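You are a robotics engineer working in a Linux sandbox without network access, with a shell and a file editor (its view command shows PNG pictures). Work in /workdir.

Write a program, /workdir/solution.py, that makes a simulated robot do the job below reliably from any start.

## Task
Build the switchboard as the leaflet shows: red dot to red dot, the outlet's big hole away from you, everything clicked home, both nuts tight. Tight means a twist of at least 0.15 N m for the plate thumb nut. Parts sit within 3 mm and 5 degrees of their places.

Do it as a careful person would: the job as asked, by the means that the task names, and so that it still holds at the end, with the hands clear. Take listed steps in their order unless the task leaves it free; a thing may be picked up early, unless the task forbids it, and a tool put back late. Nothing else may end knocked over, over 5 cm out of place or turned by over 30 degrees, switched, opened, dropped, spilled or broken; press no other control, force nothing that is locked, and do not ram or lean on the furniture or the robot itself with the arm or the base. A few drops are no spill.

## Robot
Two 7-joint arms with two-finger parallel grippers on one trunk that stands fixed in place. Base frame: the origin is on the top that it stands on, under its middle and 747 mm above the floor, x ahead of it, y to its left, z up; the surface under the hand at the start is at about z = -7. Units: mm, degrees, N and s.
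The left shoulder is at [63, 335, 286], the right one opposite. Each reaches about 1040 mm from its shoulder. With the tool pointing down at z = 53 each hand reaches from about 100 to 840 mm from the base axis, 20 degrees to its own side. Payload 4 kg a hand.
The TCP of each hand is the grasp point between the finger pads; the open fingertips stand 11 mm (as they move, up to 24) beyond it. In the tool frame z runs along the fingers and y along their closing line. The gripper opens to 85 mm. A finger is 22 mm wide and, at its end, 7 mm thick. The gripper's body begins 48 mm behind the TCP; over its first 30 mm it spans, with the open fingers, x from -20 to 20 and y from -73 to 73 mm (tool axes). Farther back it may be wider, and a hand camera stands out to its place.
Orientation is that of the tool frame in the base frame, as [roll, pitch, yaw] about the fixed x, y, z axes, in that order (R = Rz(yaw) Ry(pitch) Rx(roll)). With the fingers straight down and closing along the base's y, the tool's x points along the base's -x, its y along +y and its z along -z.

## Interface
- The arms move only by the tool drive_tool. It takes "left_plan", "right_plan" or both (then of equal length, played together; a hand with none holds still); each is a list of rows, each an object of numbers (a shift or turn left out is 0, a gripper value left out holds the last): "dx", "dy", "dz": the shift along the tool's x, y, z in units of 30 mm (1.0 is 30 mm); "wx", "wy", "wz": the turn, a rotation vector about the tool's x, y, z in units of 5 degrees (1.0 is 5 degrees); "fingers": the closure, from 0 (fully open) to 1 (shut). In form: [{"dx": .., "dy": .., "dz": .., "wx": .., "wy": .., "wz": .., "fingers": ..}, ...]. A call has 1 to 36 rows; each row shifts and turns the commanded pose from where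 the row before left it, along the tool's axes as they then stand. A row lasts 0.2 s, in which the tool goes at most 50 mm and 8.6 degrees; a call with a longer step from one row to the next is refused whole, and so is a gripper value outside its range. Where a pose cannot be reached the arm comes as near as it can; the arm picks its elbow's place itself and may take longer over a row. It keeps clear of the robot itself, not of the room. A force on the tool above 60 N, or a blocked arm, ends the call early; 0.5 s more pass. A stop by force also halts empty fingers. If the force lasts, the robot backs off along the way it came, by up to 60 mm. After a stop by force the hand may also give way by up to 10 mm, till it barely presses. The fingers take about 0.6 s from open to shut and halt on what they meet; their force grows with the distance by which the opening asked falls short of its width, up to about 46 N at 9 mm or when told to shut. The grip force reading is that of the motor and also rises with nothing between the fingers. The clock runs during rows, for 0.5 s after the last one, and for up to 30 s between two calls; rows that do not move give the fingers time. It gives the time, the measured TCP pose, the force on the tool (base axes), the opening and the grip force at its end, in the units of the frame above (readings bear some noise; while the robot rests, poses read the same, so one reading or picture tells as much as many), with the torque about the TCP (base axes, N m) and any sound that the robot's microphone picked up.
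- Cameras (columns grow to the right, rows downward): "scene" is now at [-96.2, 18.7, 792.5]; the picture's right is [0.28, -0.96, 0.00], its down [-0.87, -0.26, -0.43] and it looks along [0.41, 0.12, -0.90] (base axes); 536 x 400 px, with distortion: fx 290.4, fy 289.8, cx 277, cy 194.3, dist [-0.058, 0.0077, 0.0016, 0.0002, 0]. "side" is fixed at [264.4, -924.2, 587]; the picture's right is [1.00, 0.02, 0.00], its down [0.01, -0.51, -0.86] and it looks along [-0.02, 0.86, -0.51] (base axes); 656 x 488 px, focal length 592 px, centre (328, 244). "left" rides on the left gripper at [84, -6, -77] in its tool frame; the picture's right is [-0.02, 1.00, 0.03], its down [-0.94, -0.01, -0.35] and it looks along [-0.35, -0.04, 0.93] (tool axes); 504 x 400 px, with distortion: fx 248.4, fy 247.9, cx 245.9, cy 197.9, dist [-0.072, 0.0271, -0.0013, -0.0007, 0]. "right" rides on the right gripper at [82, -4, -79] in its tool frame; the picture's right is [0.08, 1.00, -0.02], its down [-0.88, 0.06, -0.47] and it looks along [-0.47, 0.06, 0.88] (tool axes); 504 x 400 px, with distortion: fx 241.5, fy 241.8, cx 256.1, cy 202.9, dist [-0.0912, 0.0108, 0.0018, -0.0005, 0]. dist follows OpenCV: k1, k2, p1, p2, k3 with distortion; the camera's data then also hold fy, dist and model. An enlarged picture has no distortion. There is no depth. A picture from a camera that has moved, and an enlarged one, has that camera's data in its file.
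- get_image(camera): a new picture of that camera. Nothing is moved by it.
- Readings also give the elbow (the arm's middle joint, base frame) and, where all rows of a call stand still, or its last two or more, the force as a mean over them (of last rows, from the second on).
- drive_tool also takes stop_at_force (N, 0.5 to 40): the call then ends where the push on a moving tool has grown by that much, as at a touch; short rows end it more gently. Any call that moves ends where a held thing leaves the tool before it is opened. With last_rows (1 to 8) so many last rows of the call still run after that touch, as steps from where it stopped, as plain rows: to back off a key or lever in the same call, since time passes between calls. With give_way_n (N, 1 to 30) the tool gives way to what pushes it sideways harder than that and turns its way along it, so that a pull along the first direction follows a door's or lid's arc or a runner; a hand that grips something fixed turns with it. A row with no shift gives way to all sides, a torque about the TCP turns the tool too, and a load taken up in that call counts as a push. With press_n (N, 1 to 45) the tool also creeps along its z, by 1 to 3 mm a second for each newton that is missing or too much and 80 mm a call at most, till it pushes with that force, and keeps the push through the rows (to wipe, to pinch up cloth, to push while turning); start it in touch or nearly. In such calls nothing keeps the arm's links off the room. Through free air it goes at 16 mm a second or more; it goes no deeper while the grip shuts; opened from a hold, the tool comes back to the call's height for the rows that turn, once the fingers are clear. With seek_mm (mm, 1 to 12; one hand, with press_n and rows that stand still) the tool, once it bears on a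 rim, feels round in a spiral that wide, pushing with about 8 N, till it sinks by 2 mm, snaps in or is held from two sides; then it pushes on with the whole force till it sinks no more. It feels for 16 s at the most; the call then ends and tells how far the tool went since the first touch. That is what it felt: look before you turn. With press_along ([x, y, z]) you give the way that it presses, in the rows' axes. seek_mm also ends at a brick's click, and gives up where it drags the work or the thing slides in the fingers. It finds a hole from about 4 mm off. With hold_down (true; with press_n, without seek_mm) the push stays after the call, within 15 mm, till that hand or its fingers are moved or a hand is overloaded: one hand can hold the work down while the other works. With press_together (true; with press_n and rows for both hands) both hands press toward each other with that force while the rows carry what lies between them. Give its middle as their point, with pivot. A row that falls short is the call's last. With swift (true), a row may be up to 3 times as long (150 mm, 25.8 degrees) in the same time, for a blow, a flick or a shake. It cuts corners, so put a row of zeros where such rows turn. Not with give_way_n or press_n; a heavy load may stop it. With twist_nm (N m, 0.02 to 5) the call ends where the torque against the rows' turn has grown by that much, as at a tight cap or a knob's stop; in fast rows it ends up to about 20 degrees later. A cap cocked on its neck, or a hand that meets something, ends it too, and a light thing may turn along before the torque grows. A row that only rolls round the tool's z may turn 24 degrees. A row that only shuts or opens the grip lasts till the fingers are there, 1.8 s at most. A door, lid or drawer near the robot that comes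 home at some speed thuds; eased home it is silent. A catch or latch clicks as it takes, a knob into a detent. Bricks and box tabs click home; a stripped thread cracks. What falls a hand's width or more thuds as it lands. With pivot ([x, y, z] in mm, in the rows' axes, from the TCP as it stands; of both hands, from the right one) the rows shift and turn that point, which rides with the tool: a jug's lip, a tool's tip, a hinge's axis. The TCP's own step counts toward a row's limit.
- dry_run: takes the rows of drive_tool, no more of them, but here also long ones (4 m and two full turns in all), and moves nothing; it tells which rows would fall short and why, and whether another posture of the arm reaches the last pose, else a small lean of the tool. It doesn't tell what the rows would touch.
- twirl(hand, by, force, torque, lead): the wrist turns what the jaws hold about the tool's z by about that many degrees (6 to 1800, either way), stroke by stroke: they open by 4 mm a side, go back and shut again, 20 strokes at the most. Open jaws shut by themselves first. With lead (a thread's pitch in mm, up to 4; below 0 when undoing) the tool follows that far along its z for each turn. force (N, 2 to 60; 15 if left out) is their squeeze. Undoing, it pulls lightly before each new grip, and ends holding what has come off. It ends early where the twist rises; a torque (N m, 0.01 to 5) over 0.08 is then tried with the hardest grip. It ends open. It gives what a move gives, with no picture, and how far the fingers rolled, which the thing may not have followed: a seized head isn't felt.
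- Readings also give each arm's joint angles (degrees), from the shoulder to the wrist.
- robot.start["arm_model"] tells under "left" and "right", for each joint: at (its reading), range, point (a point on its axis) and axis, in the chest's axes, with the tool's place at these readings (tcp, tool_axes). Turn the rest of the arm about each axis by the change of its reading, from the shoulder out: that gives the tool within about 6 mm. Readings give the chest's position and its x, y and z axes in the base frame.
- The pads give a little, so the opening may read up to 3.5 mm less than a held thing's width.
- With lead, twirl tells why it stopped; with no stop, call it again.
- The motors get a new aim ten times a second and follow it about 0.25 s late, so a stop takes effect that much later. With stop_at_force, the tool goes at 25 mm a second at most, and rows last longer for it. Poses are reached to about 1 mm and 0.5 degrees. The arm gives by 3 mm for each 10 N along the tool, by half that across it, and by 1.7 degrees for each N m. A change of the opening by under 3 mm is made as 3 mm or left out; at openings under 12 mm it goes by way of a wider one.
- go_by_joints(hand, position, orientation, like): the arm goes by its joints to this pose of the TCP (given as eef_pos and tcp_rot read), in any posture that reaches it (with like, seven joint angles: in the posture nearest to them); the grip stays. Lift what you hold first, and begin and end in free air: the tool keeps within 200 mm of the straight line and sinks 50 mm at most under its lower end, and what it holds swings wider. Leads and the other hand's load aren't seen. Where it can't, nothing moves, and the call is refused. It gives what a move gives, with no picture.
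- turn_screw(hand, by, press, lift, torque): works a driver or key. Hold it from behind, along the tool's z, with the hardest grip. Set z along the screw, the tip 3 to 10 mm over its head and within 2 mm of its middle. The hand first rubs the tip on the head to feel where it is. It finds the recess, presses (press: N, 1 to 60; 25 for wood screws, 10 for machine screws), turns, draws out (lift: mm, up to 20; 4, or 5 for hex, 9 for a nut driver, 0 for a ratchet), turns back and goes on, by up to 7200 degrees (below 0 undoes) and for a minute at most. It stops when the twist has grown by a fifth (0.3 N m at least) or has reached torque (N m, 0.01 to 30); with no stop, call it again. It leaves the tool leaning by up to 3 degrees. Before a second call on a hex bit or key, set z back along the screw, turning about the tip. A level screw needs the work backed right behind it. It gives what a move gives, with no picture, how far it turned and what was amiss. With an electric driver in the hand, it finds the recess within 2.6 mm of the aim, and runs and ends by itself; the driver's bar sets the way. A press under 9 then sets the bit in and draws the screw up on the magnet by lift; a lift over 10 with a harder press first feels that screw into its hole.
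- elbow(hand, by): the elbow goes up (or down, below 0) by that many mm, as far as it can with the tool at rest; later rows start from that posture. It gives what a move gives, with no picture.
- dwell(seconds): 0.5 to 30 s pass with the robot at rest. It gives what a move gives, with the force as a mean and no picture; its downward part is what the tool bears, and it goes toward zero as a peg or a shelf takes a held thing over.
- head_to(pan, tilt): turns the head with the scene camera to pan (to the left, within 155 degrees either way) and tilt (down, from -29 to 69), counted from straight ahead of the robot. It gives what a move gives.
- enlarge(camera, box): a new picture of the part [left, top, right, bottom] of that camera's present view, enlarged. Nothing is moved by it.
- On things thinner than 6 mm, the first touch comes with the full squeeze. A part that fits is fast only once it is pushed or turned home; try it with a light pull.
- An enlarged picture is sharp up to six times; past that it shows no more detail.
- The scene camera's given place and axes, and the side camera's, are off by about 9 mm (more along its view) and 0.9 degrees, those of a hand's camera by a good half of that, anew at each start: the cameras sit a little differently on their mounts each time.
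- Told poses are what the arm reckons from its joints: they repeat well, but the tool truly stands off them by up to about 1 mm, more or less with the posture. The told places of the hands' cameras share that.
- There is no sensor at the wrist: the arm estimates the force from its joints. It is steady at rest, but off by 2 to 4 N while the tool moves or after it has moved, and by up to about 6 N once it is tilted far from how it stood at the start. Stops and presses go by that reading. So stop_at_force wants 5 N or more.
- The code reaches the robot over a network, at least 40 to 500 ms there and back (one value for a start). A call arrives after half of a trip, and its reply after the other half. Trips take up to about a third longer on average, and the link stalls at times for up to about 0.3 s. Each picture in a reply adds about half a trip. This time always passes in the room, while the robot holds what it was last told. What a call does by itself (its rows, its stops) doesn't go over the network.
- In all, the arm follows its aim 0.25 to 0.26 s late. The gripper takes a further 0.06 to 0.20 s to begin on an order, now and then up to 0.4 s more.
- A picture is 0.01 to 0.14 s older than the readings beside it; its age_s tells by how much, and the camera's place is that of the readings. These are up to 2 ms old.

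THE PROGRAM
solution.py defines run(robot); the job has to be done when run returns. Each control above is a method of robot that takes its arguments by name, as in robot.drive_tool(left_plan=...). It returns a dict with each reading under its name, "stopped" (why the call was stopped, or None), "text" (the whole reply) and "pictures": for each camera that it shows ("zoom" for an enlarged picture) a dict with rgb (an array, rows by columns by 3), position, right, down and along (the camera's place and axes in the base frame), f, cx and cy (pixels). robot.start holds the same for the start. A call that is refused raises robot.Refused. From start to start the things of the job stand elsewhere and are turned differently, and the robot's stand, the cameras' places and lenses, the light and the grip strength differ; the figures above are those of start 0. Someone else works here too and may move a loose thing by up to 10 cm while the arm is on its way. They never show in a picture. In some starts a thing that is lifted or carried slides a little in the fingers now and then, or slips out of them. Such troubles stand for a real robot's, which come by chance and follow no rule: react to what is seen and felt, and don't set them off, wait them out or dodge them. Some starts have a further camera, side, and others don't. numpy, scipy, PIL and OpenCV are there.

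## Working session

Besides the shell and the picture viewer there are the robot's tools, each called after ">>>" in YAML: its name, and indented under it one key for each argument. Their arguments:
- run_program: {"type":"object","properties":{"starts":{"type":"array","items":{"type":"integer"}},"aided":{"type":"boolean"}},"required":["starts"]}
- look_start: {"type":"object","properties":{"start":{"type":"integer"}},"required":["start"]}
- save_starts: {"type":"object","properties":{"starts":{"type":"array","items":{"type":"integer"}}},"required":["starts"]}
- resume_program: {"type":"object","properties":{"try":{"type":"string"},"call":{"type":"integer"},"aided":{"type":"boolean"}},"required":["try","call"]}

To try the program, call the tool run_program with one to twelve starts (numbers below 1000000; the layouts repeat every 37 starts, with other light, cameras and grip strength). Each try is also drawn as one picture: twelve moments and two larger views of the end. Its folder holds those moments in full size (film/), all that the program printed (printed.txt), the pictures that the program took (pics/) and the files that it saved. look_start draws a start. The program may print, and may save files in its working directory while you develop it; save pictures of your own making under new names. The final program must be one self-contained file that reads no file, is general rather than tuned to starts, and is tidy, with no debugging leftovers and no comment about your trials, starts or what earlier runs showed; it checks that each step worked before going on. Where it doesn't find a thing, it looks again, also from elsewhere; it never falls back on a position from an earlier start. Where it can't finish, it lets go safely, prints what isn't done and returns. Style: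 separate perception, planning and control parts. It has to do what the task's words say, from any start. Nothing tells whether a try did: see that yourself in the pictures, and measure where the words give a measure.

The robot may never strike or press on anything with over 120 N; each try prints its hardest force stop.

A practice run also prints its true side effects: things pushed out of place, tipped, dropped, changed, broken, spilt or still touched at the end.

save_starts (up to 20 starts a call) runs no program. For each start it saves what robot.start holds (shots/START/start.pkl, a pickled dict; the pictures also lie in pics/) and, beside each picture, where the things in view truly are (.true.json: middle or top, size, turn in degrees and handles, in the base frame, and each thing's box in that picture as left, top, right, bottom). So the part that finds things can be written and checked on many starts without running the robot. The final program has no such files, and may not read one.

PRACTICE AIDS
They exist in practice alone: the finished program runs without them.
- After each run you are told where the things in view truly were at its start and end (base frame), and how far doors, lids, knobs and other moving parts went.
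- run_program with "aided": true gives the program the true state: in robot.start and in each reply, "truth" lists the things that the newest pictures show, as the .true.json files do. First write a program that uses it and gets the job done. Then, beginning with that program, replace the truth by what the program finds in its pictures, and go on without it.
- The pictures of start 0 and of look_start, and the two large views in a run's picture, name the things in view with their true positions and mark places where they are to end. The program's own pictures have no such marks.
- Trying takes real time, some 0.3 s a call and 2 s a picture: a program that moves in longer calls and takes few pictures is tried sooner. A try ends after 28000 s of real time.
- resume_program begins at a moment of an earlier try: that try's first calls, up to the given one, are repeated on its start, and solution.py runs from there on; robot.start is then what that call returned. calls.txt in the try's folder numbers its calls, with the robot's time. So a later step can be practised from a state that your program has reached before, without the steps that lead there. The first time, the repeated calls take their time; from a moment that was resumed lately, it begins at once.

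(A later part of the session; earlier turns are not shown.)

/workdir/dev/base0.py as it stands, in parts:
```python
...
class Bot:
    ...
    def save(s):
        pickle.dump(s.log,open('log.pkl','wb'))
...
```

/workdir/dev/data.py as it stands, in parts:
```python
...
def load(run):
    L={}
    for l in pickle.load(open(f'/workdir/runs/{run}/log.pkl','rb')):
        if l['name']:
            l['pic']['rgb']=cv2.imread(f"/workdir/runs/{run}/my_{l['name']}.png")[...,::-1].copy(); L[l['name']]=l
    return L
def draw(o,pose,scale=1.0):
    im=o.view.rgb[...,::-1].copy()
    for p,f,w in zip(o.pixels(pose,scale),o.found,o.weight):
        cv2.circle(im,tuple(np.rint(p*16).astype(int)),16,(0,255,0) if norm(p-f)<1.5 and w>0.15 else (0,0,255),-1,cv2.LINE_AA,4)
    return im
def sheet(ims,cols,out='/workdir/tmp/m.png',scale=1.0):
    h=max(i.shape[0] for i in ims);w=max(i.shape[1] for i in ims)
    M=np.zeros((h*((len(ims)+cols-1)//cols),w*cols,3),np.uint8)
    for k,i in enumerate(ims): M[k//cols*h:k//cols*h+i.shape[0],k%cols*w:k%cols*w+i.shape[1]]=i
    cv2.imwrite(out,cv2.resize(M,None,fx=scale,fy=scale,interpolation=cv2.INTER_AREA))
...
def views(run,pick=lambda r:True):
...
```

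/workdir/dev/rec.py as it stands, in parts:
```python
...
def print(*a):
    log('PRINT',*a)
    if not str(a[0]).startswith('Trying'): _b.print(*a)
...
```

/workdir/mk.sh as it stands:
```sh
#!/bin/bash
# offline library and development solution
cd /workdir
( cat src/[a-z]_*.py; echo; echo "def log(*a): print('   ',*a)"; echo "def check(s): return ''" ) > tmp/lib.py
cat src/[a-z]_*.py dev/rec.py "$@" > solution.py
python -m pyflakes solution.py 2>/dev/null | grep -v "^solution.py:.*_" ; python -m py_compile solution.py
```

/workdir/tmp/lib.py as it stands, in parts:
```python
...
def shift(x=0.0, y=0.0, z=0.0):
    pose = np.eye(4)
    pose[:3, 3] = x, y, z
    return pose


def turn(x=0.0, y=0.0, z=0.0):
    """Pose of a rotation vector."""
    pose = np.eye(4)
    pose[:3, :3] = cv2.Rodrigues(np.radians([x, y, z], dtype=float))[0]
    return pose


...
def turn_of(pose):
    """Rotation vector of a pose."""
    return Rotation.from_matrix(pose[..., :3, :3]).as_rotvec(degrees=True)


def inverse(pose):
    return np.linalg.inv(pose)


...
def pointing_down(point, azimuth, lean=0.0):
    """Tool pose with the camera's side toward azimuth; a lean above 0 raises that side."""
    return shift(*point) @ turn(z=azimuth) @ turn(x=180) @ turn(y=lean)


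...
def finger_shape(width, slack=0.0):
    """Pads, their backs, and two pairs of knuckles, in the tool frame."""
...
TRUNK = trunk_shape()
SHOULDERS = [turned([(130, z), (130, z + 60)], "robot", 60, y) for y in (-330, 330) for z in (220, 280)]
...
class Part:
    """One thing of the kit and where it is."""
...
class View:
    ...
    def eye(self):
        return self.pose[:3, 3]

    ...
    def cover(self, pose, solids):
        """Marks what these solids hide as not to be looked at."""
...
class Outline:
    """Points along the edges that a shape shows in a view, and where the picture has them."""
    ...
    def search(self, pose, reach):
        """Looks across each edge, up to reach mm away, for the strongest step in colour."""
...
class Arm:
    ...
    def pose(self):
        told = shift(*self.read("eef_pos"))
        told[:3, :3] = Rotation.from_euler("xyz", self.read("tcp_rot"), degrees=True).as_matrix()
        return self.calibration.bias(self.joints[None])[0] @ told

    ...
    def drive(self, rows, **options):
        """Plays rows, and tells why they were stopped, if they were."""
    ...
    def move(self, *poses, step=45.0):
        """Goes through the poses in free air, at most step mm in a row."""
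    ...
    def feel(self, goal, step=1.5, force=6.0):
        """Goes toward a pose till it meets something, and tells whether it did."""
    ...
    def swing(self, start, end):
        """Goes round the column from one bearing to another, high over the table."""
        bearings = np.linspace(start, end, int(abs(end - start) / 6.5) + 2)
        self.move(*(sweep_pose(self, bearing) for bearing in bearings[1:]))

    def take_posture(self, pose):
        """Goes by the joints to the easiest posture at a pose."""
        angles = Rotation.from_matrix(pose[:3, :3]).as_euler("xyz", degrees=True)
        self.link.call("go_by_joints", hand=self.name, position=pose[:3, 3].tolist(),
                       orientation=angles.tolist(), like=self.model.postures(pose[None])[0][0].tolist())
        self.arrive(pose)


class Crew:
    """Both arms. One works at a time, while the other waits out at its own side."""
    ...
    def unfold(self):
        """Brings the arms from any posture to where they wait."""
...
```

```bash
cd /workdir && grep -v " mv \| odd \| posture \| still " runs/018_start9/out.txt | head -120 | cut -c1-200
```

```text
[194 c90] calib left 663 [ 1.1 -4.   0.1] [ 0.1 -0.3  0. ] [  0  -2 -13   1   2  -1   0] 4.13 0.24
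[300 c135] calib right 699 [ 1.5 -0.2 -9.2] [0.2 0.3 0.1] [  0   0  -1 -11   0   8   0] 4.37 0.2
[344 c152] box [282.8  85.6  36.6] -96.72 0.9388 0.96
[365 c164] note grid [448.4 273.8   6.2] 1 m 0.82 s 0.89 T [-0.6 -1.2 -0.8] tilt 0
[402 c179] note plate [ 491.5 -286.8   -3.2] 0 m 0.49 s 0.89 T [-0.5 -0.8 -0.2] tilt 0
[415 c185] note switch [ 179.4 -385.4    4. ] 90 m 0.79 s 0.94 T [-0.6 -0.4  0. ] tilt 90
[425 c191] note regulator [ 249.6 -151.5   12.2] 1 m 0.81 s 0.99 T [-0.4 -0.5  0.2] tilt 0
[435 c197] note switch [  57.4 -148.4    4. ] 90 m 0.78 s 0.92 T [-0.6 -0.4 -0. ] tilt 90
[444 c203] note nut [145.5 -88.8   0.8] 0 m 0.63 s 0.97 T [-0.5  0.2  0.8] tilt 0
[453 c209] note indicator [99.7 19.1  3.4] 90 m 0.79 s 0.98 T [-0.3  0.1 -0.6] tilt 90
[465 c215] note carrier [451.7  31.7  -0.9] 83 m 0.73 s 0.98 T [-0.3 -0.3 -0.9] tilt 82
[475 c221] note fuse [195.7  36.4   4. ] 90 m 0.70 s 0.85 T [-0.3 -0.6  0. ] tilt 90
[486 c227] note nut [139.1 197.1   0.9] 0 m 0.64 s 0.96 T [0.1 0.1 0.9] tilt 0
[497 c233] note switch [217.2 226.4   4.1] 90 m 0.73 s 0.96 T [ 0.2 -0.6  0.1] tilt 90
[521 c242] note outlet [303.1 322.7   7.5] 0 m 0.81 s 0.99 T [ 0.1 -0.3  0.5] tilt 0
[530 c248] note switch [393.1 358.5   3.4] 90 m 0.80 s 0.92 T [ 0.1 -0.5 -0.6] tilt 90
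[539 c254] note bell push [197.7 437.8   3.9] 90 m 0.74 s 0.95 T [-0.3 -0.2 -0.1] tilt 90
[550 c260] note cap [300.2 496.5   0.1] 0 m 0.73 s 0.97 T [ 0.2 -0.5  0.1] tilt 0
[559 c266] note switch [373.8 597.2   3.8] 90 m 0.78 s 0.89 T [ 0.8 -0.8 -0.2] tilt 90
[559 c266] ADVANCE grid [448.4 273.8   6.2] rss 242 cpu 40
[559 c266] move grid left 4.1 final lean 11 w 53 73 togo 0.0
[565 c269] confirm [ 0.4 -0.2  0.1] [-0.  -0.  -0.1] m 0.82 s 0.96 T [-0.2 -1.3 -0.7] tilt 0
[578 c276] grip 0.4 [0.2 0.8 0.8] [-2.4  0.1  1.2] 46.7
[586 c281] load [ 0.5  0.  -0.4] [-0.  0. -0.] m 0.42 s 0.89 T [-0.6 -0.4  0.4] tilt 0
[586 c282] align box [ 0.4 -0.3  0. ] -0.11 0.81 189
[593 c286] trimmed [-0.4 -0.1 24.8] [-0.1 -0.2 -0. ]
[598 c287] felt False [0.6 0.4 0.2] [-0.4  0.2  5.2] [ 0.  -0.1  0.1]
[600 c288] pressed [0.6 0.5 0. ]
[619 c302] verify grid True 0.7 0.5 m 0.62 s 0.94 T [-0.6 -0.2  0.5] tilt 0
[619 c302] ADVANCE fuse [195.7  36.4   4. ] rss 242 cpu 41
[629 c304] move fuse right 36.4 [156.3  99.4   4.2] lean 28 w 38 58 togo 1.0
[645 c309] confirm [-0.3  0.5 -0. ] [ 0.  0. -0.] m 0.72 s 0.86 T [-0.6 -0.2 -0. ] tilt 90
[656 c315] grip 0.2 [ 0.6  0.2 -0.7] [ 0.   0.4 -0.6] 46.9
[664 c320] load [-0.1 -0.  -0.1] [-0.   0.2  0. ] m 0.66 s 0.99 T [0.6 0.3 0.4] tilt 90
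[670 c323] laid False [ 0.5  0.7 -0.1] [-1.7  0.1  2.6]
[674 c325] ADVANCE fuse [156.   98.    4.2] rss 242 cpu 42
[692 c329] move fuse left 13.9 [156.   98.    8.4] lean 28 w 38 58 togo 0.0
[707 c334] confirm [-0.8 -0.4 -0.8] [-0.2  0.1 -0.5] m 0.61 s 0.89 T [-0.8 -0.4 -0.7] tilt 90
[717 c339] grip 0.2 [ 0.3  0.6 -0. ] [-0.6  2.1  2.8] 46.6
[727 c344] load [-0.4 -0.  -0.1] [ 0.  -0.3 -0. ] m 0.27 s 0.73 T [ 0.1 -0.2 -0.4] tilt 0
[734 c347] laid False [ 0.4  0.2 -0.3] [-2.5 -1.   4.8]
[737 c349] ADVANCE fuse [156.   98.    9.9] rss 242 cpu 45
[749 c352] move fuse right 3.7 final lean 0 w 38 58 togo 0.0
[764 c357] confirm [ 0.7  0.6 -0. ] [-0.   0.   0.3] m 0.46 s 0.83 T [-0.3  0.6  0.9] tilt 0
[776 c364] grip 0.2 [-0.5 -0.2  0.2] [-0.5 -0.3 -2.4] 46.7
[784 c369] load [-0.1 -0.  -0.4] [ 0.   0.3 -0. ] m 0.11 s 0.83 T [ 0.6 -0.5  0.3] tilt 0
[784 c370] align grid [ 0.  -0.1  0.1] 0.12 0.87 259
[791 c374] trimmed [-0.4 -0.5 17.6] [ 0.1 -0.3 -0.1]
[794 c375]   .. stopped in row 11 (right hand): the force on the tool changed by as much as was asked; the commanded pose now lies on the row's line, as far along as the tool got
[794 c375] felt True [-0.4  0.4  8.3] [-0.6  2.1 -2.5] [-0.1 -0.2  0. ]
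[803 c376]   .. the right tool went since the first touch: [1.0, 2.8, -2.8] stopped in row 3 (right hand): it sank and bears again, or is held from two sides; the commanded pose is now the measured on
[803 c376] sought [-2.5  0.7  3.9]
[805 c377]   .. heard: snap
[805 c377] pressed 20 [-2.4  0.8 -0.2]
[844 c391] verify fuse True 2.0 1.0 m -0.03 s 0.83 T [-0.2 -0.5  0.3] tilt 1
[844 c391] PRINT Trying again: the fuse isn't home.
[892 c421] note regulator [-76.3 273.   15.4] 90 m 0.51 s 0.19 T none
[922 c435] note regulator [-79.5 248.8  15.6] 56 m 0.82 s 0.07 T none
[944 c444] note nut [231.2 219.7  -0.2] 121 m 0.18 s 0.41 T WRONG switch [14.2 -7.3 -4.2] tilt 90
[959 c450] note nut [436.6  -7.9  16.6] 90 m -0.05 s 0.11 T none
[971 c456] note nut [297.7 307.2  12. ] 0 m 0.05 s 0.40 T WRONG outlet [ -5.3 -15.8   5. ] tilt 0
[988 c465] note regulator [558.2  92.9   3.4] 45 m 0.63 s 0.18 T none
[1002 c471] note cap [ 248.7 -140.1    4.8] 90 m 0.09 s 0.00 T WRONG regulator [-1.3 10.9 -7.2] tilt 0
[1013 c477] note nut [222.3 214.2  15.4] 90 m 0.02 s 0.11 T WRONG switch [  5.3 -12.8  11.4] tilt 90
[1024 c483] note carrier [244.7 -74.4  18.2] 89 m -0.02 s 0.10 T none
[1033 c489] note nut [375.8  27.8   4.1] 90 m -0.07 s 0.11 T none
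[1047 c496] note nut [475.7 405.4   3.8] 90 m -0.08 s 0.14 T none
[1061 c503] note nut [80.4 11.6 25.7] 90 m 0.01 s 0.21 T none
[1147 c552] note nut [754.3 -19.1   2.6] 90 m -0.08 s 0.01 T none
[1180 c565] note regulator [870.  343.6  20.9] 69 m 0.77 s 0.10 T none
[1199 c572] note nut [206.5  -0.2  14.8] 90 m -0.09 s 0.13 T none
[1236 c583] note nut [800.3 -70.1   0.8] 0 m 0.09 s 0.09 T none
[1253 c590]  REFUSED go_by_joints was refused: it found no way there; nothing moved
[1262 c594] note regulator [-95.6 108.9   7.6] 55 m 0.51 s 0.12 T none
[1292 c603] note regulator [823.4 -75.   12.2] 3 m 0.66 s 0.18 T none
[1320 c617] note regulator [-108.2   52.7    6.4] 42 m 0.65 s 0.11 T none
[1345 c627]  REFUSED go_by_joints was refused: it found no way there; nothing moved
[1345 c628] note regulator [-90.9 162.3  11.9] 45 m 0.55 s 0.10 T none
[1372 c638]  REFUSED go_by_joints was refused: it found no way there; nothing moved
[1372 c639] note regulator [-85.6 241.4 -11.8] 48 m 0.59 s 0.05 T none
[1402 c653]  REFUSED go_by_joints was refused: it found no way there; nothing moved
[1402 c654] note regulator [-90.3 201.7  10.6] 59 m 0.54 s 0.09 T none
[1437 c664] note nut [237.5 217.9  15.2] 90 m 0.03 s 0.37 T none
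[1447 c670] note nut [214.   69.6  13.7] 90 m -0.06 s 0.08 T none
[1456 c676] note nut [190.4  36.3  15. ] 90 m -0.03 s 0.00 T none
[1483 c688] note switch [  19.4 -332.3   35.7] 93 m 0.61 s 0.72 T none
[1507 c696] note nut [245.9 124.9  15. ] 90 m -0.09 s 0.39 T none
[1529 c706] note switch [702.2 -25.8  11.6] 89 m 0.54 s 0.18 T none
[1576 c722] note regulator [-81.8 268.9   6.7] 52 m 0.75 s 0.09 T none
[1589 c728] note nut [198.5 -41.   15.9] 90 m -0.06 s 0.05 T none
[1600 c734] note nut [209.6 215.6   0.2] 0 m 0.14 s 0.39 T WRONG switch [ -7.4 -11.4  -3.8] tilt 90
[1620 c743] note regulator [773.9 329.1   5.4] 53 m 0.39 s 0.04 T none
[1633 c749] note nut [232.2 199.5  14.5] 90 m -0.05 s 0.20 T none
[1633 c749] PRINT Trying again: the fuse is nowhere to be seen.
[1721 c799] note switch [ 179.4 -385.1    3.2] 90 m 0.79 s 0.93 T [-0.6 -0.1 -0.8] tilt 90
[1737 c806] note switch [  57.5 -148.1    3.5] 90 m 0.79 s 0.96 T [-0.5 -0.1 -0.5] tilt 90
[1747 c812] note switch [217.1 226.3   3.9] 90 m 0.77 s 0.94 T [ 0.1 -0.7 -0.1] tilt 90
[1770 c822] note switch [393.  358.4   3.9] 89 m 0.78 s 0.96 T [-0.  -0.6 -0.1] tilt 90
[1779 c828] note switch [373.1 597.3   3.7] 90 m 0.77 s 0.88 T [ 0.1 -0.7 -0.3] tilt 90
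[1798 c837] note nut [752.   -5.5   3.9] 90 m -0.10 s 0.01 T none
[1832 c850] note regulator [872.1 352.5  14.8] 90 m 0.75 s 0.04 T none
[1853 c857] note nut [78.   6.4 25. ] 90 m 0.01 s 0.16 T none
[1885 c871] note switch [ 18.1 326.8  31.3] 64 m 0.82 s 0.81 T none
[1906 c878] note carrier [284.6 238.5  18.6] 90 m 0.00 s 0.00 T none
[1924 c887] note regulator [771.1 339.7  21.9] 44 m 0.24 s 0.05 T none
[1940 c893] note nut [734.1 -28.4   5.3] 90 m -0.11 s 0.00 T none
[1952 c899] note nut [211.3  14.2  15.6] 90 m -0.11 s 0.14 T none
[1975 c909] note regulator [-76.2 274.7  13.4] 89 m 0.50 s 0.16 T none
[2000 c919] note regulator [741.  340.6  17.3] 56 m 0.43 s 0.02 T none
[2048 c937] note regulator [-89.5 192.1  13.3] 62 m 0.58 s 0.08 T none
[2076 c947] note regulator [-103.1   71.9   -1.7] 58 m 0.51 s 0.07 T none
[2100 c957] note regulator [-81.3 236.3  18.2] 44 m 0.79 s 0.06 T none
[2114 c963] note nut [215.2  81.6  15.1] 90 m -0.04 s 0.33 T none
[2125 c969] note cap [266.6 119.2  17.4] 90 m -0.55 s 0.00 T none
[2134 c975] note nut [201.3 -15.4  15.8] 90 m -0.05 s 0.03 T none
[2134 c975] PRINT Trying again: the fuse is nowhere to be seen.
[2218 c1024] note switch [ 179.4 -385.3    3.6] 90 m 0.79 s 0.89 T [-0.6 -0.3 -0.4] tilt 90
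[2234 c1031] note switch [  57.6 -148.1    3.3] 90 m 0.79 s 0.96 T [-0.4 -0.1 -0.7] tilt 90
[2249 c1040] note switch [819.5 -24.6   9.6] 9 m 0.64 s 0.19 T none
[2270 c1047] note switch [217.1 226.6   3.6] 90 m 0.70 s 0.98 T [ 0.1 -0.4 -0.4] tilt 90
```

```bash
cd /workdir && grep " mv .* trim\|trimmed\|grip " runs/018_start9/out.txt | head -50 | cut -c1-150; tail -n 12 runs/018_start9/out.txt | cut -c1-260; grep -c NOFOLLOW runs/018_start9/out.txt;  grep NOFOLLOW runs/018_start9/out.txt | sed 's/.*\] //' | cut -c1-150 | sed 's/[0-9.]\+/N/g' | sort | uniq -c | sort -rn | head
```

```text
[569 c271]  mv left trim 1 [448.5 269.8  54.1] err [-0.5 -1.1 -0. ] 0.07 [  12   35   -5  113   24   35 -122]
[570 c272]  mv left trim 1 [449.5 271.1  54. ] err [ 0.5  0.2 -0.1] 0.07 [  12   35   -5  113   24   35 -122]
[572 c273]  mv left trim 1 [449.5 271.1  54. ] err [ 0.5  0.2 -0.1] 0.07 [  12   35   -5  113   24   35 -122]
[573 c274]  mv left trim 1 [448.7 270.7  54. ] err [-0.3 -0.2 -0.1] 0.07 [  12   35   -5  114   24   35 -122]
[578 c276] grip 0.4 [0.2 0.8 0.8] [-2.4  0.1  1.2] 46.7
[589 c283]  mv left trim 1 [282.1  81.7  86.9] err [0.2 0.  1.3] 0.41 [  47   29  -10  117   17   42 -153]
[590 c284]  mv left trim 1 [282.3  81.7  85.9] err [0.3 0.  0.3] 0.43 [  47   29   -9  117   17   43 -153]
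[591 c285]  mv left trim 1 [281.3  81.8  85.9] err [-0.7  0.1  0.3] 0.29 [  47   29   -9  118   17   42 -154]
[593 c286]  mv left trim 1 [281.6  81.6  85.4] err [-0.4 -0.1 -0.2] 0.19 [  47   29   -9  117   17   42 -154]
[593 c286] trimmed [-0.4 -0.1 24.8] [-0.1 -0.2 -0. ]
[649 c311]  mv right trim 1 [190.4  40.4  48.7] err [-0.   0.7  0.3] 0.22 [ 89  42  -1 108  35  48  36]
[650 c312]  mv right trim 1 [190.2  40.4  48.5] err [-0.2  0.7  0.1] 0.28 [ 89  42   0 108  35  48  35]
[652 c313]  mv right trim 1 [190.7  39.8  48.3] err [ 0.3  0.1 -0.1] 0.28 [ 89  42   0 108  35  47  35]
[656 c315] grip 0.2 [ 0.6  0.2 -0.7] [ 0.   0.4 -0.6] 46.9
[666 c321]  mv right trim 1 [157.1 101.7  25.7] err [ 0.2 -1.2 -0.4] 0.26 [79 57  3 74 -1 75  3]
[668 c322]  mv right trim 1 [157.6 103.3  26.3] err [0.7 0.4 0.2] 0.47 [79 57  3 74 -1 76  3]
[711 c336]  mv left trim 1 [152.5  84.1  47.3] err [-0.4 -0.7 -0.4] 0.20 [ 79  39  -1 116  13  50   9]
[712 c337]  mv left trim 1 [152.7  85.1  47.5] err [-0.2  0.3 -0.2] 0.34 [ 78  39  -1 117  13  50   9]
[717 c339] grip 0.2 [ 0.3  0.6 -0. ] [-0.6  2.1  2.8] 46.6
[730 c345]  mv left trim 1 [153.6  82.9  29.2] err [0.4 0.9 0.3] 0.63 [ 101   68   28   89   -4   84 -151]
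[731 c346]  mv left trim 1 [153.6  82.7  29.3] err [0.4 0.7 0.4] 0.21 [ 101   69   28   89   -4   85 -152]
[768 c359]  mv right trim 1 [156.8  96.2  62.1] err [0.5 0.1 0. ] 0.16 [ 76  36  -1 106   1  36   1]
[769 c360]  mv right trim 1 [155.9  96.2  62.4] err [-0.4  0.1  0.3] 0.40 [ 75  36  -1 107   1  36   2]
[770 c361]  mv right trim 1 [155.8  96.5  62.5] err [-0.5  0.4  0.4] 0.16 [ 76  36  -1 106   1  36   1]
[772 c362]  mv right trim 1 [156.8  96.4  62.4] err [0.5 0.3 0.3] 0.16 [ 76  36  -1 106   1  36   1]
[776 c364] grip 0.2 [-0.5 -0.2  0.2] [-0.5 -0.3 -2.4] 46.7
[787 c371]  mv right trim 1 [297.2 204.   88.5] err [ 0.8 -0.8  0.2] 0.36 [64 48 -3 73  3 58 15]
[788 c372]  mv right trim 1 [296.2 205.3  87.7] err [-0.2  0.5 -0.6] 0.28 [64 49 -3 72  2 58 15]
[790 c373]  mv right trim 1 [296.3 205.3  89. ] err [-0.1  0.5  0.7] 0.33 [64 49 -3 72  2 58 15]
[791 c374]  mv right trim 1 [296.  204.3  87.8] err [-0.4 -0.5 -0.5] 0.32 [64 48 -3 73  3 57 14]
[791 c374] trimmed [-0.4 -0.5 17.6] [ 0.1 -0.3 -0.1]
[8397 c3890]  REFUSED go_by_joints was refused: it found no way there; nothing moved
[8397 c3890] PRINT Trying again: go_by_joints was refused: it found no way there; nothing moved.
[8406 c3891]  mv left rise 1 [ 60.5 710.1 329.7] err [0. 0. 0.] 0.00 [-87   9   3  91   0  78 -89]
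[8408 c3892]  mv right rise 1 [-106.3  196.7  145.1] err [0. 0. 0.] 0.00 [ 97  50 -37  71  42  78  -4]
[8408 c3893]  NOFOLLOW right 49 [  59.9 -709.9  330. ] row 4, 5, 6, 7, 8, 9 (row 4: the arm would meet the other arm; short by 8.0 mm and 1.0 degrees; another posture of the arm reaches the last pose)
[8408 c3894]  NOFOLLOW right 50 [  59.9 -709.9  330. ] row 4, 5, 6, 7, 8 (row 4: the arm would meet the other arm; short by 10.0 mm and 1.0 degrees; another posture of the arm reaches the last pose)
[8408 c3895]  NOFOLLOW right 53 [  59.9 -709.9  330. ] row 1, 2, 3, 4, 5, 6, 7, 8, 9, 10, 11 (row 1: the arm would meet the robot's body; short by 378.0 mm and 0.0 degrees; another posture of the arm reaches the last pose)
[8408 c3896]  NOFOLLOW right 53 [  59.9 -709.9  330. ] row 1, 2, 3, 4, 5, 6, 7, 8, 9, 10, 11 (row 1: the arm would meet the robot's body; short by 378.0 mm and 0.0 degrees; another posture of the arm reaches the last pose)
[8408 c3897]  REFUSED go_by_joints was refused: it found no way there; nothing moved
[8408 c3897] PRINT Stopped: go_by_joints was refused: it found no way there; nothing moved.
[8408 c3897] PRINT Not done: fuse, indicator, outlet, switch, switch, switch, switch, switch, bell push, regulator, plate, cap, carrier, nut, nut
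[8408 c3897] END rss 242 cpu 1060
428
     24 row N, N, N, N, N, N, N, N, N, N, N, N, N, N, N, N, N, N, N, N, N (row N: joint N at its end (N is at the shoulder); short by N mm and
     21 row N, N, N, N, N, N, N, N, N, N, N, N, N, N, N, N, N, N, N, N, N, N, N, N (row N: joint N at its end (N is at the shoulder); short by 
     19 row N, N, N, N, N, N, N, N, N, N, N, N, N, N, N, N, N, N, N, N, N, N, N (row N: joint N at its end (N is at the shoulder); short by N
     18 row N, N, N, N, N, N, N, N, N, N, N, N, N, N, N, N, N, N (row N: joint N at its end (N is at the shoulder); short by N mm and N degrees
     16 row N, N, N, N, N, N, N, N, N, N, N, N, N, N, N, N, N, N, N, N, N, N (row N: joint N at its end (N is at the shoulder); short by N mm
     15 row N, N, N, N, N, N, N, N, N, N, N, N, N, N, N, N, N, N, N, N (row N: joint N at its end (N is at the shoulder); short by N mm and N
     14 row N, N, N, N, N, N, N, N, N, N, N, N, N, N, N, N, N, N, N, N, N, N, N, N, N, N, N (row N: joint N at its end (N is at the shoulder
     14 row N, N, N, N, N, N, N, N, N, N, N, N, N, N, N, N, N, N, N, N, N, N, N, N, N, N (row N: joint N at its end (N is at the shoulder); s
     14 row N, N, N, N, N, N, N, N, N, N, N, N, N, N, N, N, N, N, N, N, N, N, N, N, N (row N: joint N at its end (N is at the shoulder); short
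     14 row N, N, N, N, N, N, N, N, N, N, N, N, N, N, N, N, N, N, N (row N: joint N at its end (N is at the shoulder); short by N mm and N deg
```

```bash
cd /workdir && export OMP_NUM_THREADS=1 OPENBLAS_NUM_THREADS=1 && cat >> dev/data.py <<'E'
import types
def rviews(run,ids):
    """views of a full run with their scene"""
    V=views(run,(lambda r:r['id'] in ids) if not callable(ids) else ids)
    for v in V:
        r=v.rec;v.palette=r['palette'] and types.SimpleNamespace(**r['palette']);v.clear[:]=True;v.cover(r['tool'],finger_shape(round(r['width']),1.0 if r['load'] else 3.0));v.cover(np.eye(4),TRUNK+SHOULDERS)
        if r['scale']:
            v.K=kinds_at(r['scale']);v.parts=[Part(v.K[n],p,f) for n,p,f in r['parts']];v.others=[(p.pose,p.kind.solids) for p in v.parts]
    return V
kinds_at=functools.cache(make_kinds)
def show(v,kind,pose):
    o=Outline(v,pose,kind.solids);o.search(pose,0.8);return draw(o,pose)
E
cat > dev/v.py <<'E'
import sys,cv2,numpy as np
from data import sheet
run=sys.argv[1];cols=int(sys.argv[2]);sc=float(sys.argv[3]);ims=[]
for i in sys.argv[4:]:
    im=cv2.imread(f'/workdir/runs/{run}/v{int(i):04d}.png')
    if im is not None: cv2.putText(im,i,(5,20),0,0.7,(0,255,255),2);ims.append(im)
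sheet(ims,cols,scale=sc)
E
python dev/v.py 018_start9 4 0.75 269 281 282 309 320 334 344 357 369 370 $(seq 380 391)
```

```text
[ WARN:0@0.619] global loadsave.cpp:275 findDecoder imread_('/workdir/runs/018_start9/v0380.png'): can't open/read file: check file path/integrity
[ WARN:0@0.619] global loadsave.cpp:275 findDecoder imread_('/workdir/runs/018_start9/v0381.png'): can't open/read file: check file path/integrity
[ WARN:0@0.619] global loadsave.cpp:275 findDecoder imread_('/workdir/runs/018_start9/v0382.png'): can't open/read file: check file path/integrity
[ WARN:0@0.619] global loadsave.cpp:275 findDecoder imread_('/workdir/runs/018_start9/v0383.png'): can't open/read file: check file path/integrity
[ WARN:0@0.619] global loadsave.cpp:275 findDecoder imread_('/workdir/runs/018_start9/v0384.png'): can't open/read file: check file path/integrity
[ WARN:0@0.619] global loadsave.cpp:275 findDecoder imread_('/workdir/runs/018_start9/v0385.png'): can't open/read file: check file path/integrity
[ WARN:0@0.619] global loadsave.cpp:275 findDecoder imread_('/workdir/runs/018_start9/v0386.png'): can't open/read file: check file path/integrity
[ WARN:0@0.619] global loadsave.cpp:275 findDecoder imread_('/workdir/runs/018_start9/v0387.png'): can't open/read file: check file path/integrity
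[ WARN:0@0.626] global loadsave.cpp:275 findDecoder imread_('/workdir/runs/018_start9/v0389.png'): can't open/read file: check file path/integrity
[ WARN:0@0.626] global loadsave.cpp:275 findDecoder imread_('/workdir/runs/018_start9/v0390.png'): can't open/read file: check file path/integrity
```

View /workdir/tmp/m.png

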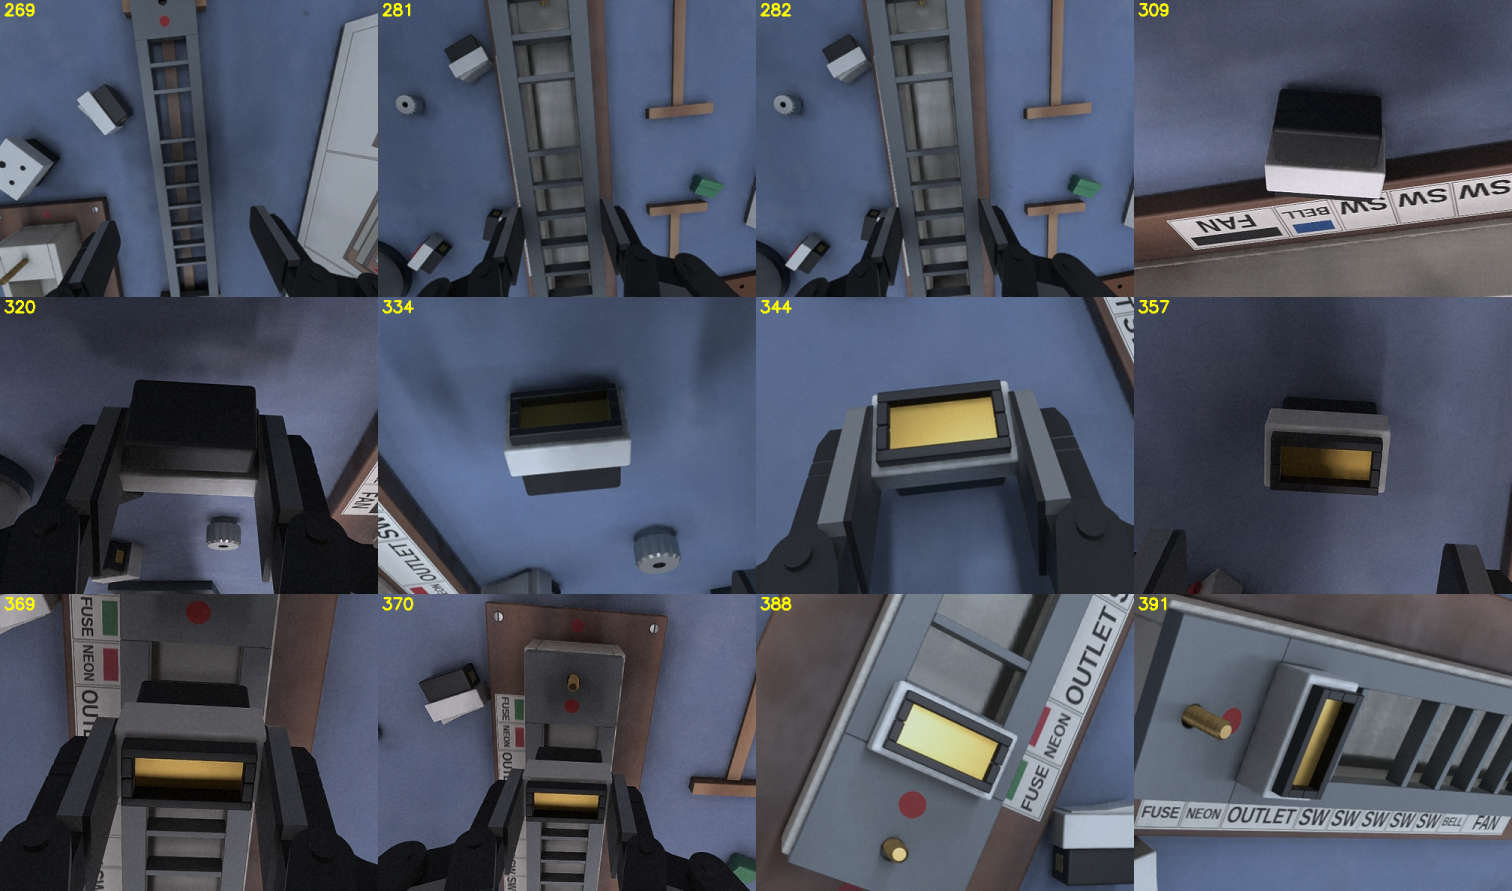

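```bash
cd /workdir && cat > dev/e1.py <<'E'
def run(robot):
    crew=Crew(robot);crew.unfold();a=crew.arms[0];a.swing(90,0);R=np.random.default_rng(0);D=[]
    def e(): return np.r_[a.pose[:3,3]-a.aim[:3,3],turn_of(a.pose@inverse(a.aim))]
    for p,az in (((330,150,220),60),((420,500,220),100)):
        G=pointing_down(p,az);a.take_posture(shift(z=50)@G)
        for k in range(9):
            r=[];a.move(shift(*R.uniform(-60,60,2),40)@G@turn(*R.uniform(-15,15,3)),shift(z=40)@G);r.append(e())
            a.move(shift(z=20)@G,step=10);r.append(e())
            a.drive([{'dx':0.}]*4);r.append(e())
            a.feel(shift(z=15)@G);r.append(e())
            a.feel(shift(z=10)@G);r.append(e())
            a.feel(G);r.append(e());D.append(r)
    np.save('d.npy',D)
E
./mk.sh dev/e1.py
```

```text
(no output)
```

>>> run_program:
  starts: [2]
  aided: true

```text
start 2: the program ran to its end; ended at 218 s after 121 calls; force stops 0; side effects: none; picture: runs/019_start2/film.png
truly, at the start (base frame, mm): module grid middle [416.0, -18.0, 3.0], turned -108.0 degrees; face plate middle [443.0, 481.0, 6.0], turned 102.0 degrees; fuse module middle [254.0, -238.0, 3.0], turned -31.0 degrees; indicator module middle [401.0, 795.0, 3.0], turned 76.0 degrees; outlet module middle [135.0, 509.0, 7.0], turned -88.0 degrees; switch module middle [298.0, -114.0, 3.0], turned 161.0 degrees; switch module middle [332.0, 544.0, 3.0], turned -25.0 degrees; switch module middle [180.0, 378.0, 3.0], turned -159.0 degrees; switch module middle [119.0, 639.0, 3.0], turned 153.0 degrees; switch module middle [288.0, 631.0, 3.0], turned 157.0 degrees; bell push module middle [307.0, -33.0, 3.0], turned 52.0 degrees; fan regulator module middle [124.0, 24.0, 13.0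], turned -141.0 degrees; fuse carrier middle [140.0, -239.0, -1.0], turned -108.0 degrees; regulator cap middle [170.0, 149.0, 0.0], turned 102.0 degrees; plate thumb nut middle [202.0, -56.0, 0.0], turned -73.0 degrees; plate thumb nut middle [133.0, 284.0, 0.0], turned -40.0 degrees
truly, at the end (base frame, mm): module grid middle [416.0, -18.0, 3.0], turned -108.0 degrees; face plate middle [443.0, 481.0, 6.0], turned 102.0 degrees; fuse module middle [254.0, -238.0, 3.0], turned -31.0 degrees; indicator module middle [401.0, 795.0, 3.0], turned 76.0 degrees; outlet module middle [135.0, 509.0, 7.0], turned -88.0 degrees; switch module middle [298.0, -114.0, 3.0], turned 161.0 degrees; switch module middle [332.0, 544.0, 3.0], turned -25.0 degrees; switch module middle [180.0, 378.0, 3.0], turned -159.0 degrees; switch module middle [119.0, 639.0, 3.0], turned 153.0 degrees; switch module middle [288.0, 631.0, 3.0], turned 157.0 degrees; bell push module middle [307.0, -33.0, 3.0], turned 52.0 degrees; fan regulator module middle [124.0, 24.0, 13.0], turned -141.0 degrees; fuse carrier middle [140.0, -239.0, -1.0], turned -108.0 degrees; regulator cap middle [170.0, 149.0, 0.0], turned 102.0 degrees; plate thumb nut middle [202.0, -56.0, 0.0], turned -73.0 degrees; plate thumb nut middle [133.0, 284.0, 0.0], turned -40.0 degrees
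```

```bash
cd /workdir && python -c "
import numpy as np,glob
np.set_printoptions(precision=2,suppress=True,linewidth=220)
D=np.load(sorted(glob.glob('runs/*/d.npy'))[-1])
for G in (D[:9],D[9:]):
    print(np.hstack([G.mean(0),G.std(0)]));print(G[0]);print(G[1])
"
```

```text
[[ 0.06 -0.22  1.62 -0.04 -0.05 -0.03  0.14  0.27  1.39  0.11  0.14  0.15]
 [-0.08 -0.12  1.38 -0.01 -0.01 -0.02  0.3   0.25  1.23  0.1   0.13  0.15]
 [-0.08 -0.12  1.52 -0.01 -0.01 -0.03  0.27  0.23  1.23  0.1   0.13  0.16]
 [-0.14 -0.04  1.22  0.01  0.01 -0.04  0.22  0.21  1.05  0.1   0.13  0.13]
 [ 0.1  -0.22  1.42 -0.01 -0.01 -0.09  0.24  0.28  1.16  0.1   0.13  0.17]
 [-0.12 -0.13  1.68 -0.01 -0.01 -0.09  0.31  0.18  1.21  0.1   0.13  0.17]]
[[-0.1   0.1  -0.3   0.09 -0.05 -0.1 ]
 [ 0.    0.3  -0.    0.09 -0.05 -0.1 ]
 [ 0.    0.3  -0.1   0.09 -0.05 -0.1 ]
 [-0.1   0.3   0.3   0.09 -0.05 -0.1 ]
 [ 0.2   0.    0.5   0.09 -0.05 -0.1 ]
 [ 0.3   0.1   0.4   0.09 -0.05 -0.1 ]]
[[ 0.2  -0.1   0.4  -0.01 -0.22 -0.2 ]
 [-0.6  -0.3   0.4   0.04 -0.14 -0.2 ]
 [-0.5  -0.3   0.6   0.04 -0.14 -0.3 ]
 [-0.3  -0.3   0.9   0.04 -0.14 -0.2 ]
 [ 0.    0.1   0.7   0.04 -0.14 -0.2 ]
 [-0.   -0.4   1.2   0.04 -0.14 -0.2 ]]
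[[ 0.16 -0.02  1.46 -0.01  0.02 -0.04  0.31  0.25  1.29  0.1   0.21  0.18]
 [-0.1  -0.    1.03 -0.05  0.08 -0.03  0.26  0.24  1.25  0.11  0.22  0.18]
 [ 0.    0.07  1.23 -0.04  0.07 -0.03  0.27  0.27  1.16  0.12  0.21  0.18]
 [ 0.14  0.23  1.3  -0.05  0.07 -0.03  0.33  0.2   1.12  0.12  0.21  0.18]
 [ 0.22  0.21  1.56 -0.05  0.08 -0.03  0.32  0.23  1.08  0.12  0.19  0.18]
 [ 0.06  0.06  1.34 -0.03  0.11 -0.04  0.21  0.2   1.05  0.12  0.16  0.18]]
[[-0.   -0.2  -0.2  -0.13  0.18 -0.2 ]
 [ 0.2  -0.1  -0.3  -0.15  0.28 -0.2 ]
 [ 0.3  -0.1   0.   -0.15  0.28 -0.2 ]
 [ 0.2   0.1  -0.1  -0.15  0.28 -0.2 ]
 [ 0.4  -0.1   0.5  -0.15  0.28 -0.2 ]
 [ 0.1  -0.2   0.2  -0.15  0.28 -0.2 ]]
[[ 0.   -0.5   0.9  -0.08 -0.12 -0.2 ]
 [-0.1  -0.2  -0.4  -0.1  -0.02 -0.2 ]
 [-0.   -0.2  -0.2  -0.1  -0.02 -0.2 ]
 [ 0.3  -0.1   0.5  -0.1  -0.02 -0.2 ]
 [ 0.5   0.2   0.2  -0.1  -0.02 -0.2 ]
 [-0.1  -0.1   1.1  -0.1  -0.02 -0.2 ]]
```

```bash
cd /workdir && grep -c stopped runs/019_start2/out.txt; grep -h NOFOLLOW runs/018_start[29]/out.txt | sed 's/.*(row [0-9]*: //; s/;.*//' | sort | uniq -c | sort -rn | head; grep -B1 -m 6 NOFOLLOW runs/018_start9/out.txt | sed 's/row [0-9, ]*(/(/' | cut -c1-190; grep -B1 -m 4 NOFOLLOW runs/018_start2/out.txt | sed 's/row [0-9, ]*(/(/'| cut -c1-190; python -c "
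import pickle;print(pickle.load(open('runs/018_start2/start.pkl','rb'))['arm_model']['left']['range'])"; grep "note" runs/018_start9/out.txt | awk '{for(i=1;i<=NF;i++) if($i=="s" && $(i+1)>0.5) print}' | grep "none\|WRONG" | head -20
```

```text
0
    391 joint 6 at its end (1 is at the shoulder)
     22 the arm would meet the other arm
      7 the arm would meet the robot's body
      7 joint 1, 6 at its end (1 is at the shoulder)
      1 joint 6, 7 at its end (1 is at the shoulder)
[880 c408]  mv left travel 20 [ 75.7 191.7 104.1] err [-0.  -0.3  0.1] 0.33 [ 85  25  15 135 -11  50  60]
[880 c410]  NOFOLLOW left 14 [-74.9 166.1 130.7] (row 1: joint 6 at its end (1 is at the shoulder); short by 3.0 mm and 0.0 degrees; another posture of the arm reaches the last pose)
[880 c411]  NOFOLLOW left 23 [-74.9 166.1 130.7] (row 4: joint 6 at its end (1 is at the shoulder); short by 20.0 mm and 2.0 degrees; another posture of the arm reaches the
[880 c412]  NOFOLLOW left 29 [-74.9 166.1 130.7] (row 1: joint 6 at its end (1 is at the shoulder); short by 28.0 mm and 0.0 degrees; another posture of the arm reaches the last pose)
[880 c413]  NOFOLLOW left 21 [-74.9 166.1 130.7] (row 1: joint 6 at its end (1 is at the shoulder); short by 199.0 mm and 0.0 degrees; another posture of the arm reaches t
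[880 c414]  NOFOLLOW left 13 [-146.6  253.6  216.9] (row 1: joint 6 at its end (1 is at the shoulder); short by 73.0 mm and 0.0 degrees; another posture of the arm reaches the last pose)
[880 c415]  NOFOLLOW left 26 [-146.6  253.6  216.9] (row 1: joint 6 at its end (1 is at the shoulder); short by 22.0 mm and 0.0 degrees; another posture o
[[-175.0, 175.0], [-126.0, 126.0], [-175.0, 175.0], [2.0, 145.0], [-175.0, 175.0], [-117.0, 117.0], [-175.0, 175.0]]
[1483 c688] note switch [  19.4 -332.3   35.7] 93 m 0.61 s 0.72 T none
[1885 c871] note switch [ 18.1 326.8  31.3] 64 m 0.82 s 0.81 T none
[2455 c1119] note regulator [ 23.7 320.8  40.2] 76 m 0.63 s 0.64 T none
[2979 c1398] note switch [ 254.8 -162.     9.1] 1 m 0.01 s 1.00 T WRONG regulator [  4.8 -11.   -2.9] tilt 0
[3116 c1460] note nut [245.4 148.9  14.8] 90 m -0.01 s 0.51 T none
[3804 c1785] note nut [ 233.1 -149.7    3.4] 90 m 0.04 s 0.52 T WRONG regulator [-16.9   1.3  -8.6] tilt 0
[4078 c1902] note outlet [  27.5 -324.7   33.4] 98 m 0.62 s 0.91 T none
[4153 c1933] note switch [ 20.9 315.9  38.2] 52 m 0.80 s 0.73 T none
[4297 c1991] note nut [251.4 102.   14.9] 90 m -0.03 s 0.53 T none
[4635 c2181] note switch [294.  315.7   8.5] 1 m 0.69 s 0.59 T WRONG outlet [-9.  -7.3  1.5] tilt 0
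[4716 c2218] note cap [294.7 323.9   0.5] 0 m 0.03 s 0.55 T WRONG outlet [-8.3  0.9 -6.5] tilt 0
[4824 c2264] note carrier [275.4 208.1  18.1] 90 m -0.43 s 0.60 T none
[4874 c2287] note cap [306.9 333.7   0.9] 0 m 0.02 s 0.77 T WRONG outlet [ 3.9 10.7 -6.1] tilt 0
[5492 c2592] note nut [235.2  88.2  14.9] 90 m -0.12 s 0.52 T none
[5907 c2800] note indicator [ 23.1 316.9  26.4] 114 m 0.73 s 0.71 T none
[5998 c2835] note switch [ 240.7 -153.5    8.6] 4 m 0.02 s 0.96 T WRONG regulator [-9.3 -2.5 -3.4] tilt 0
[6779 c3163] note nut [225.1 -29.6  15.6] 90 m -0.15 s 0.56 T none
[7921 c3662] note nut [227.6 -18.7   3.1] 90 m -0.07 s 0.51 T none
[7995 c3696] note switch [246.1 -74.7  12.2] 90 m 0.04 s 1.00 T none
```

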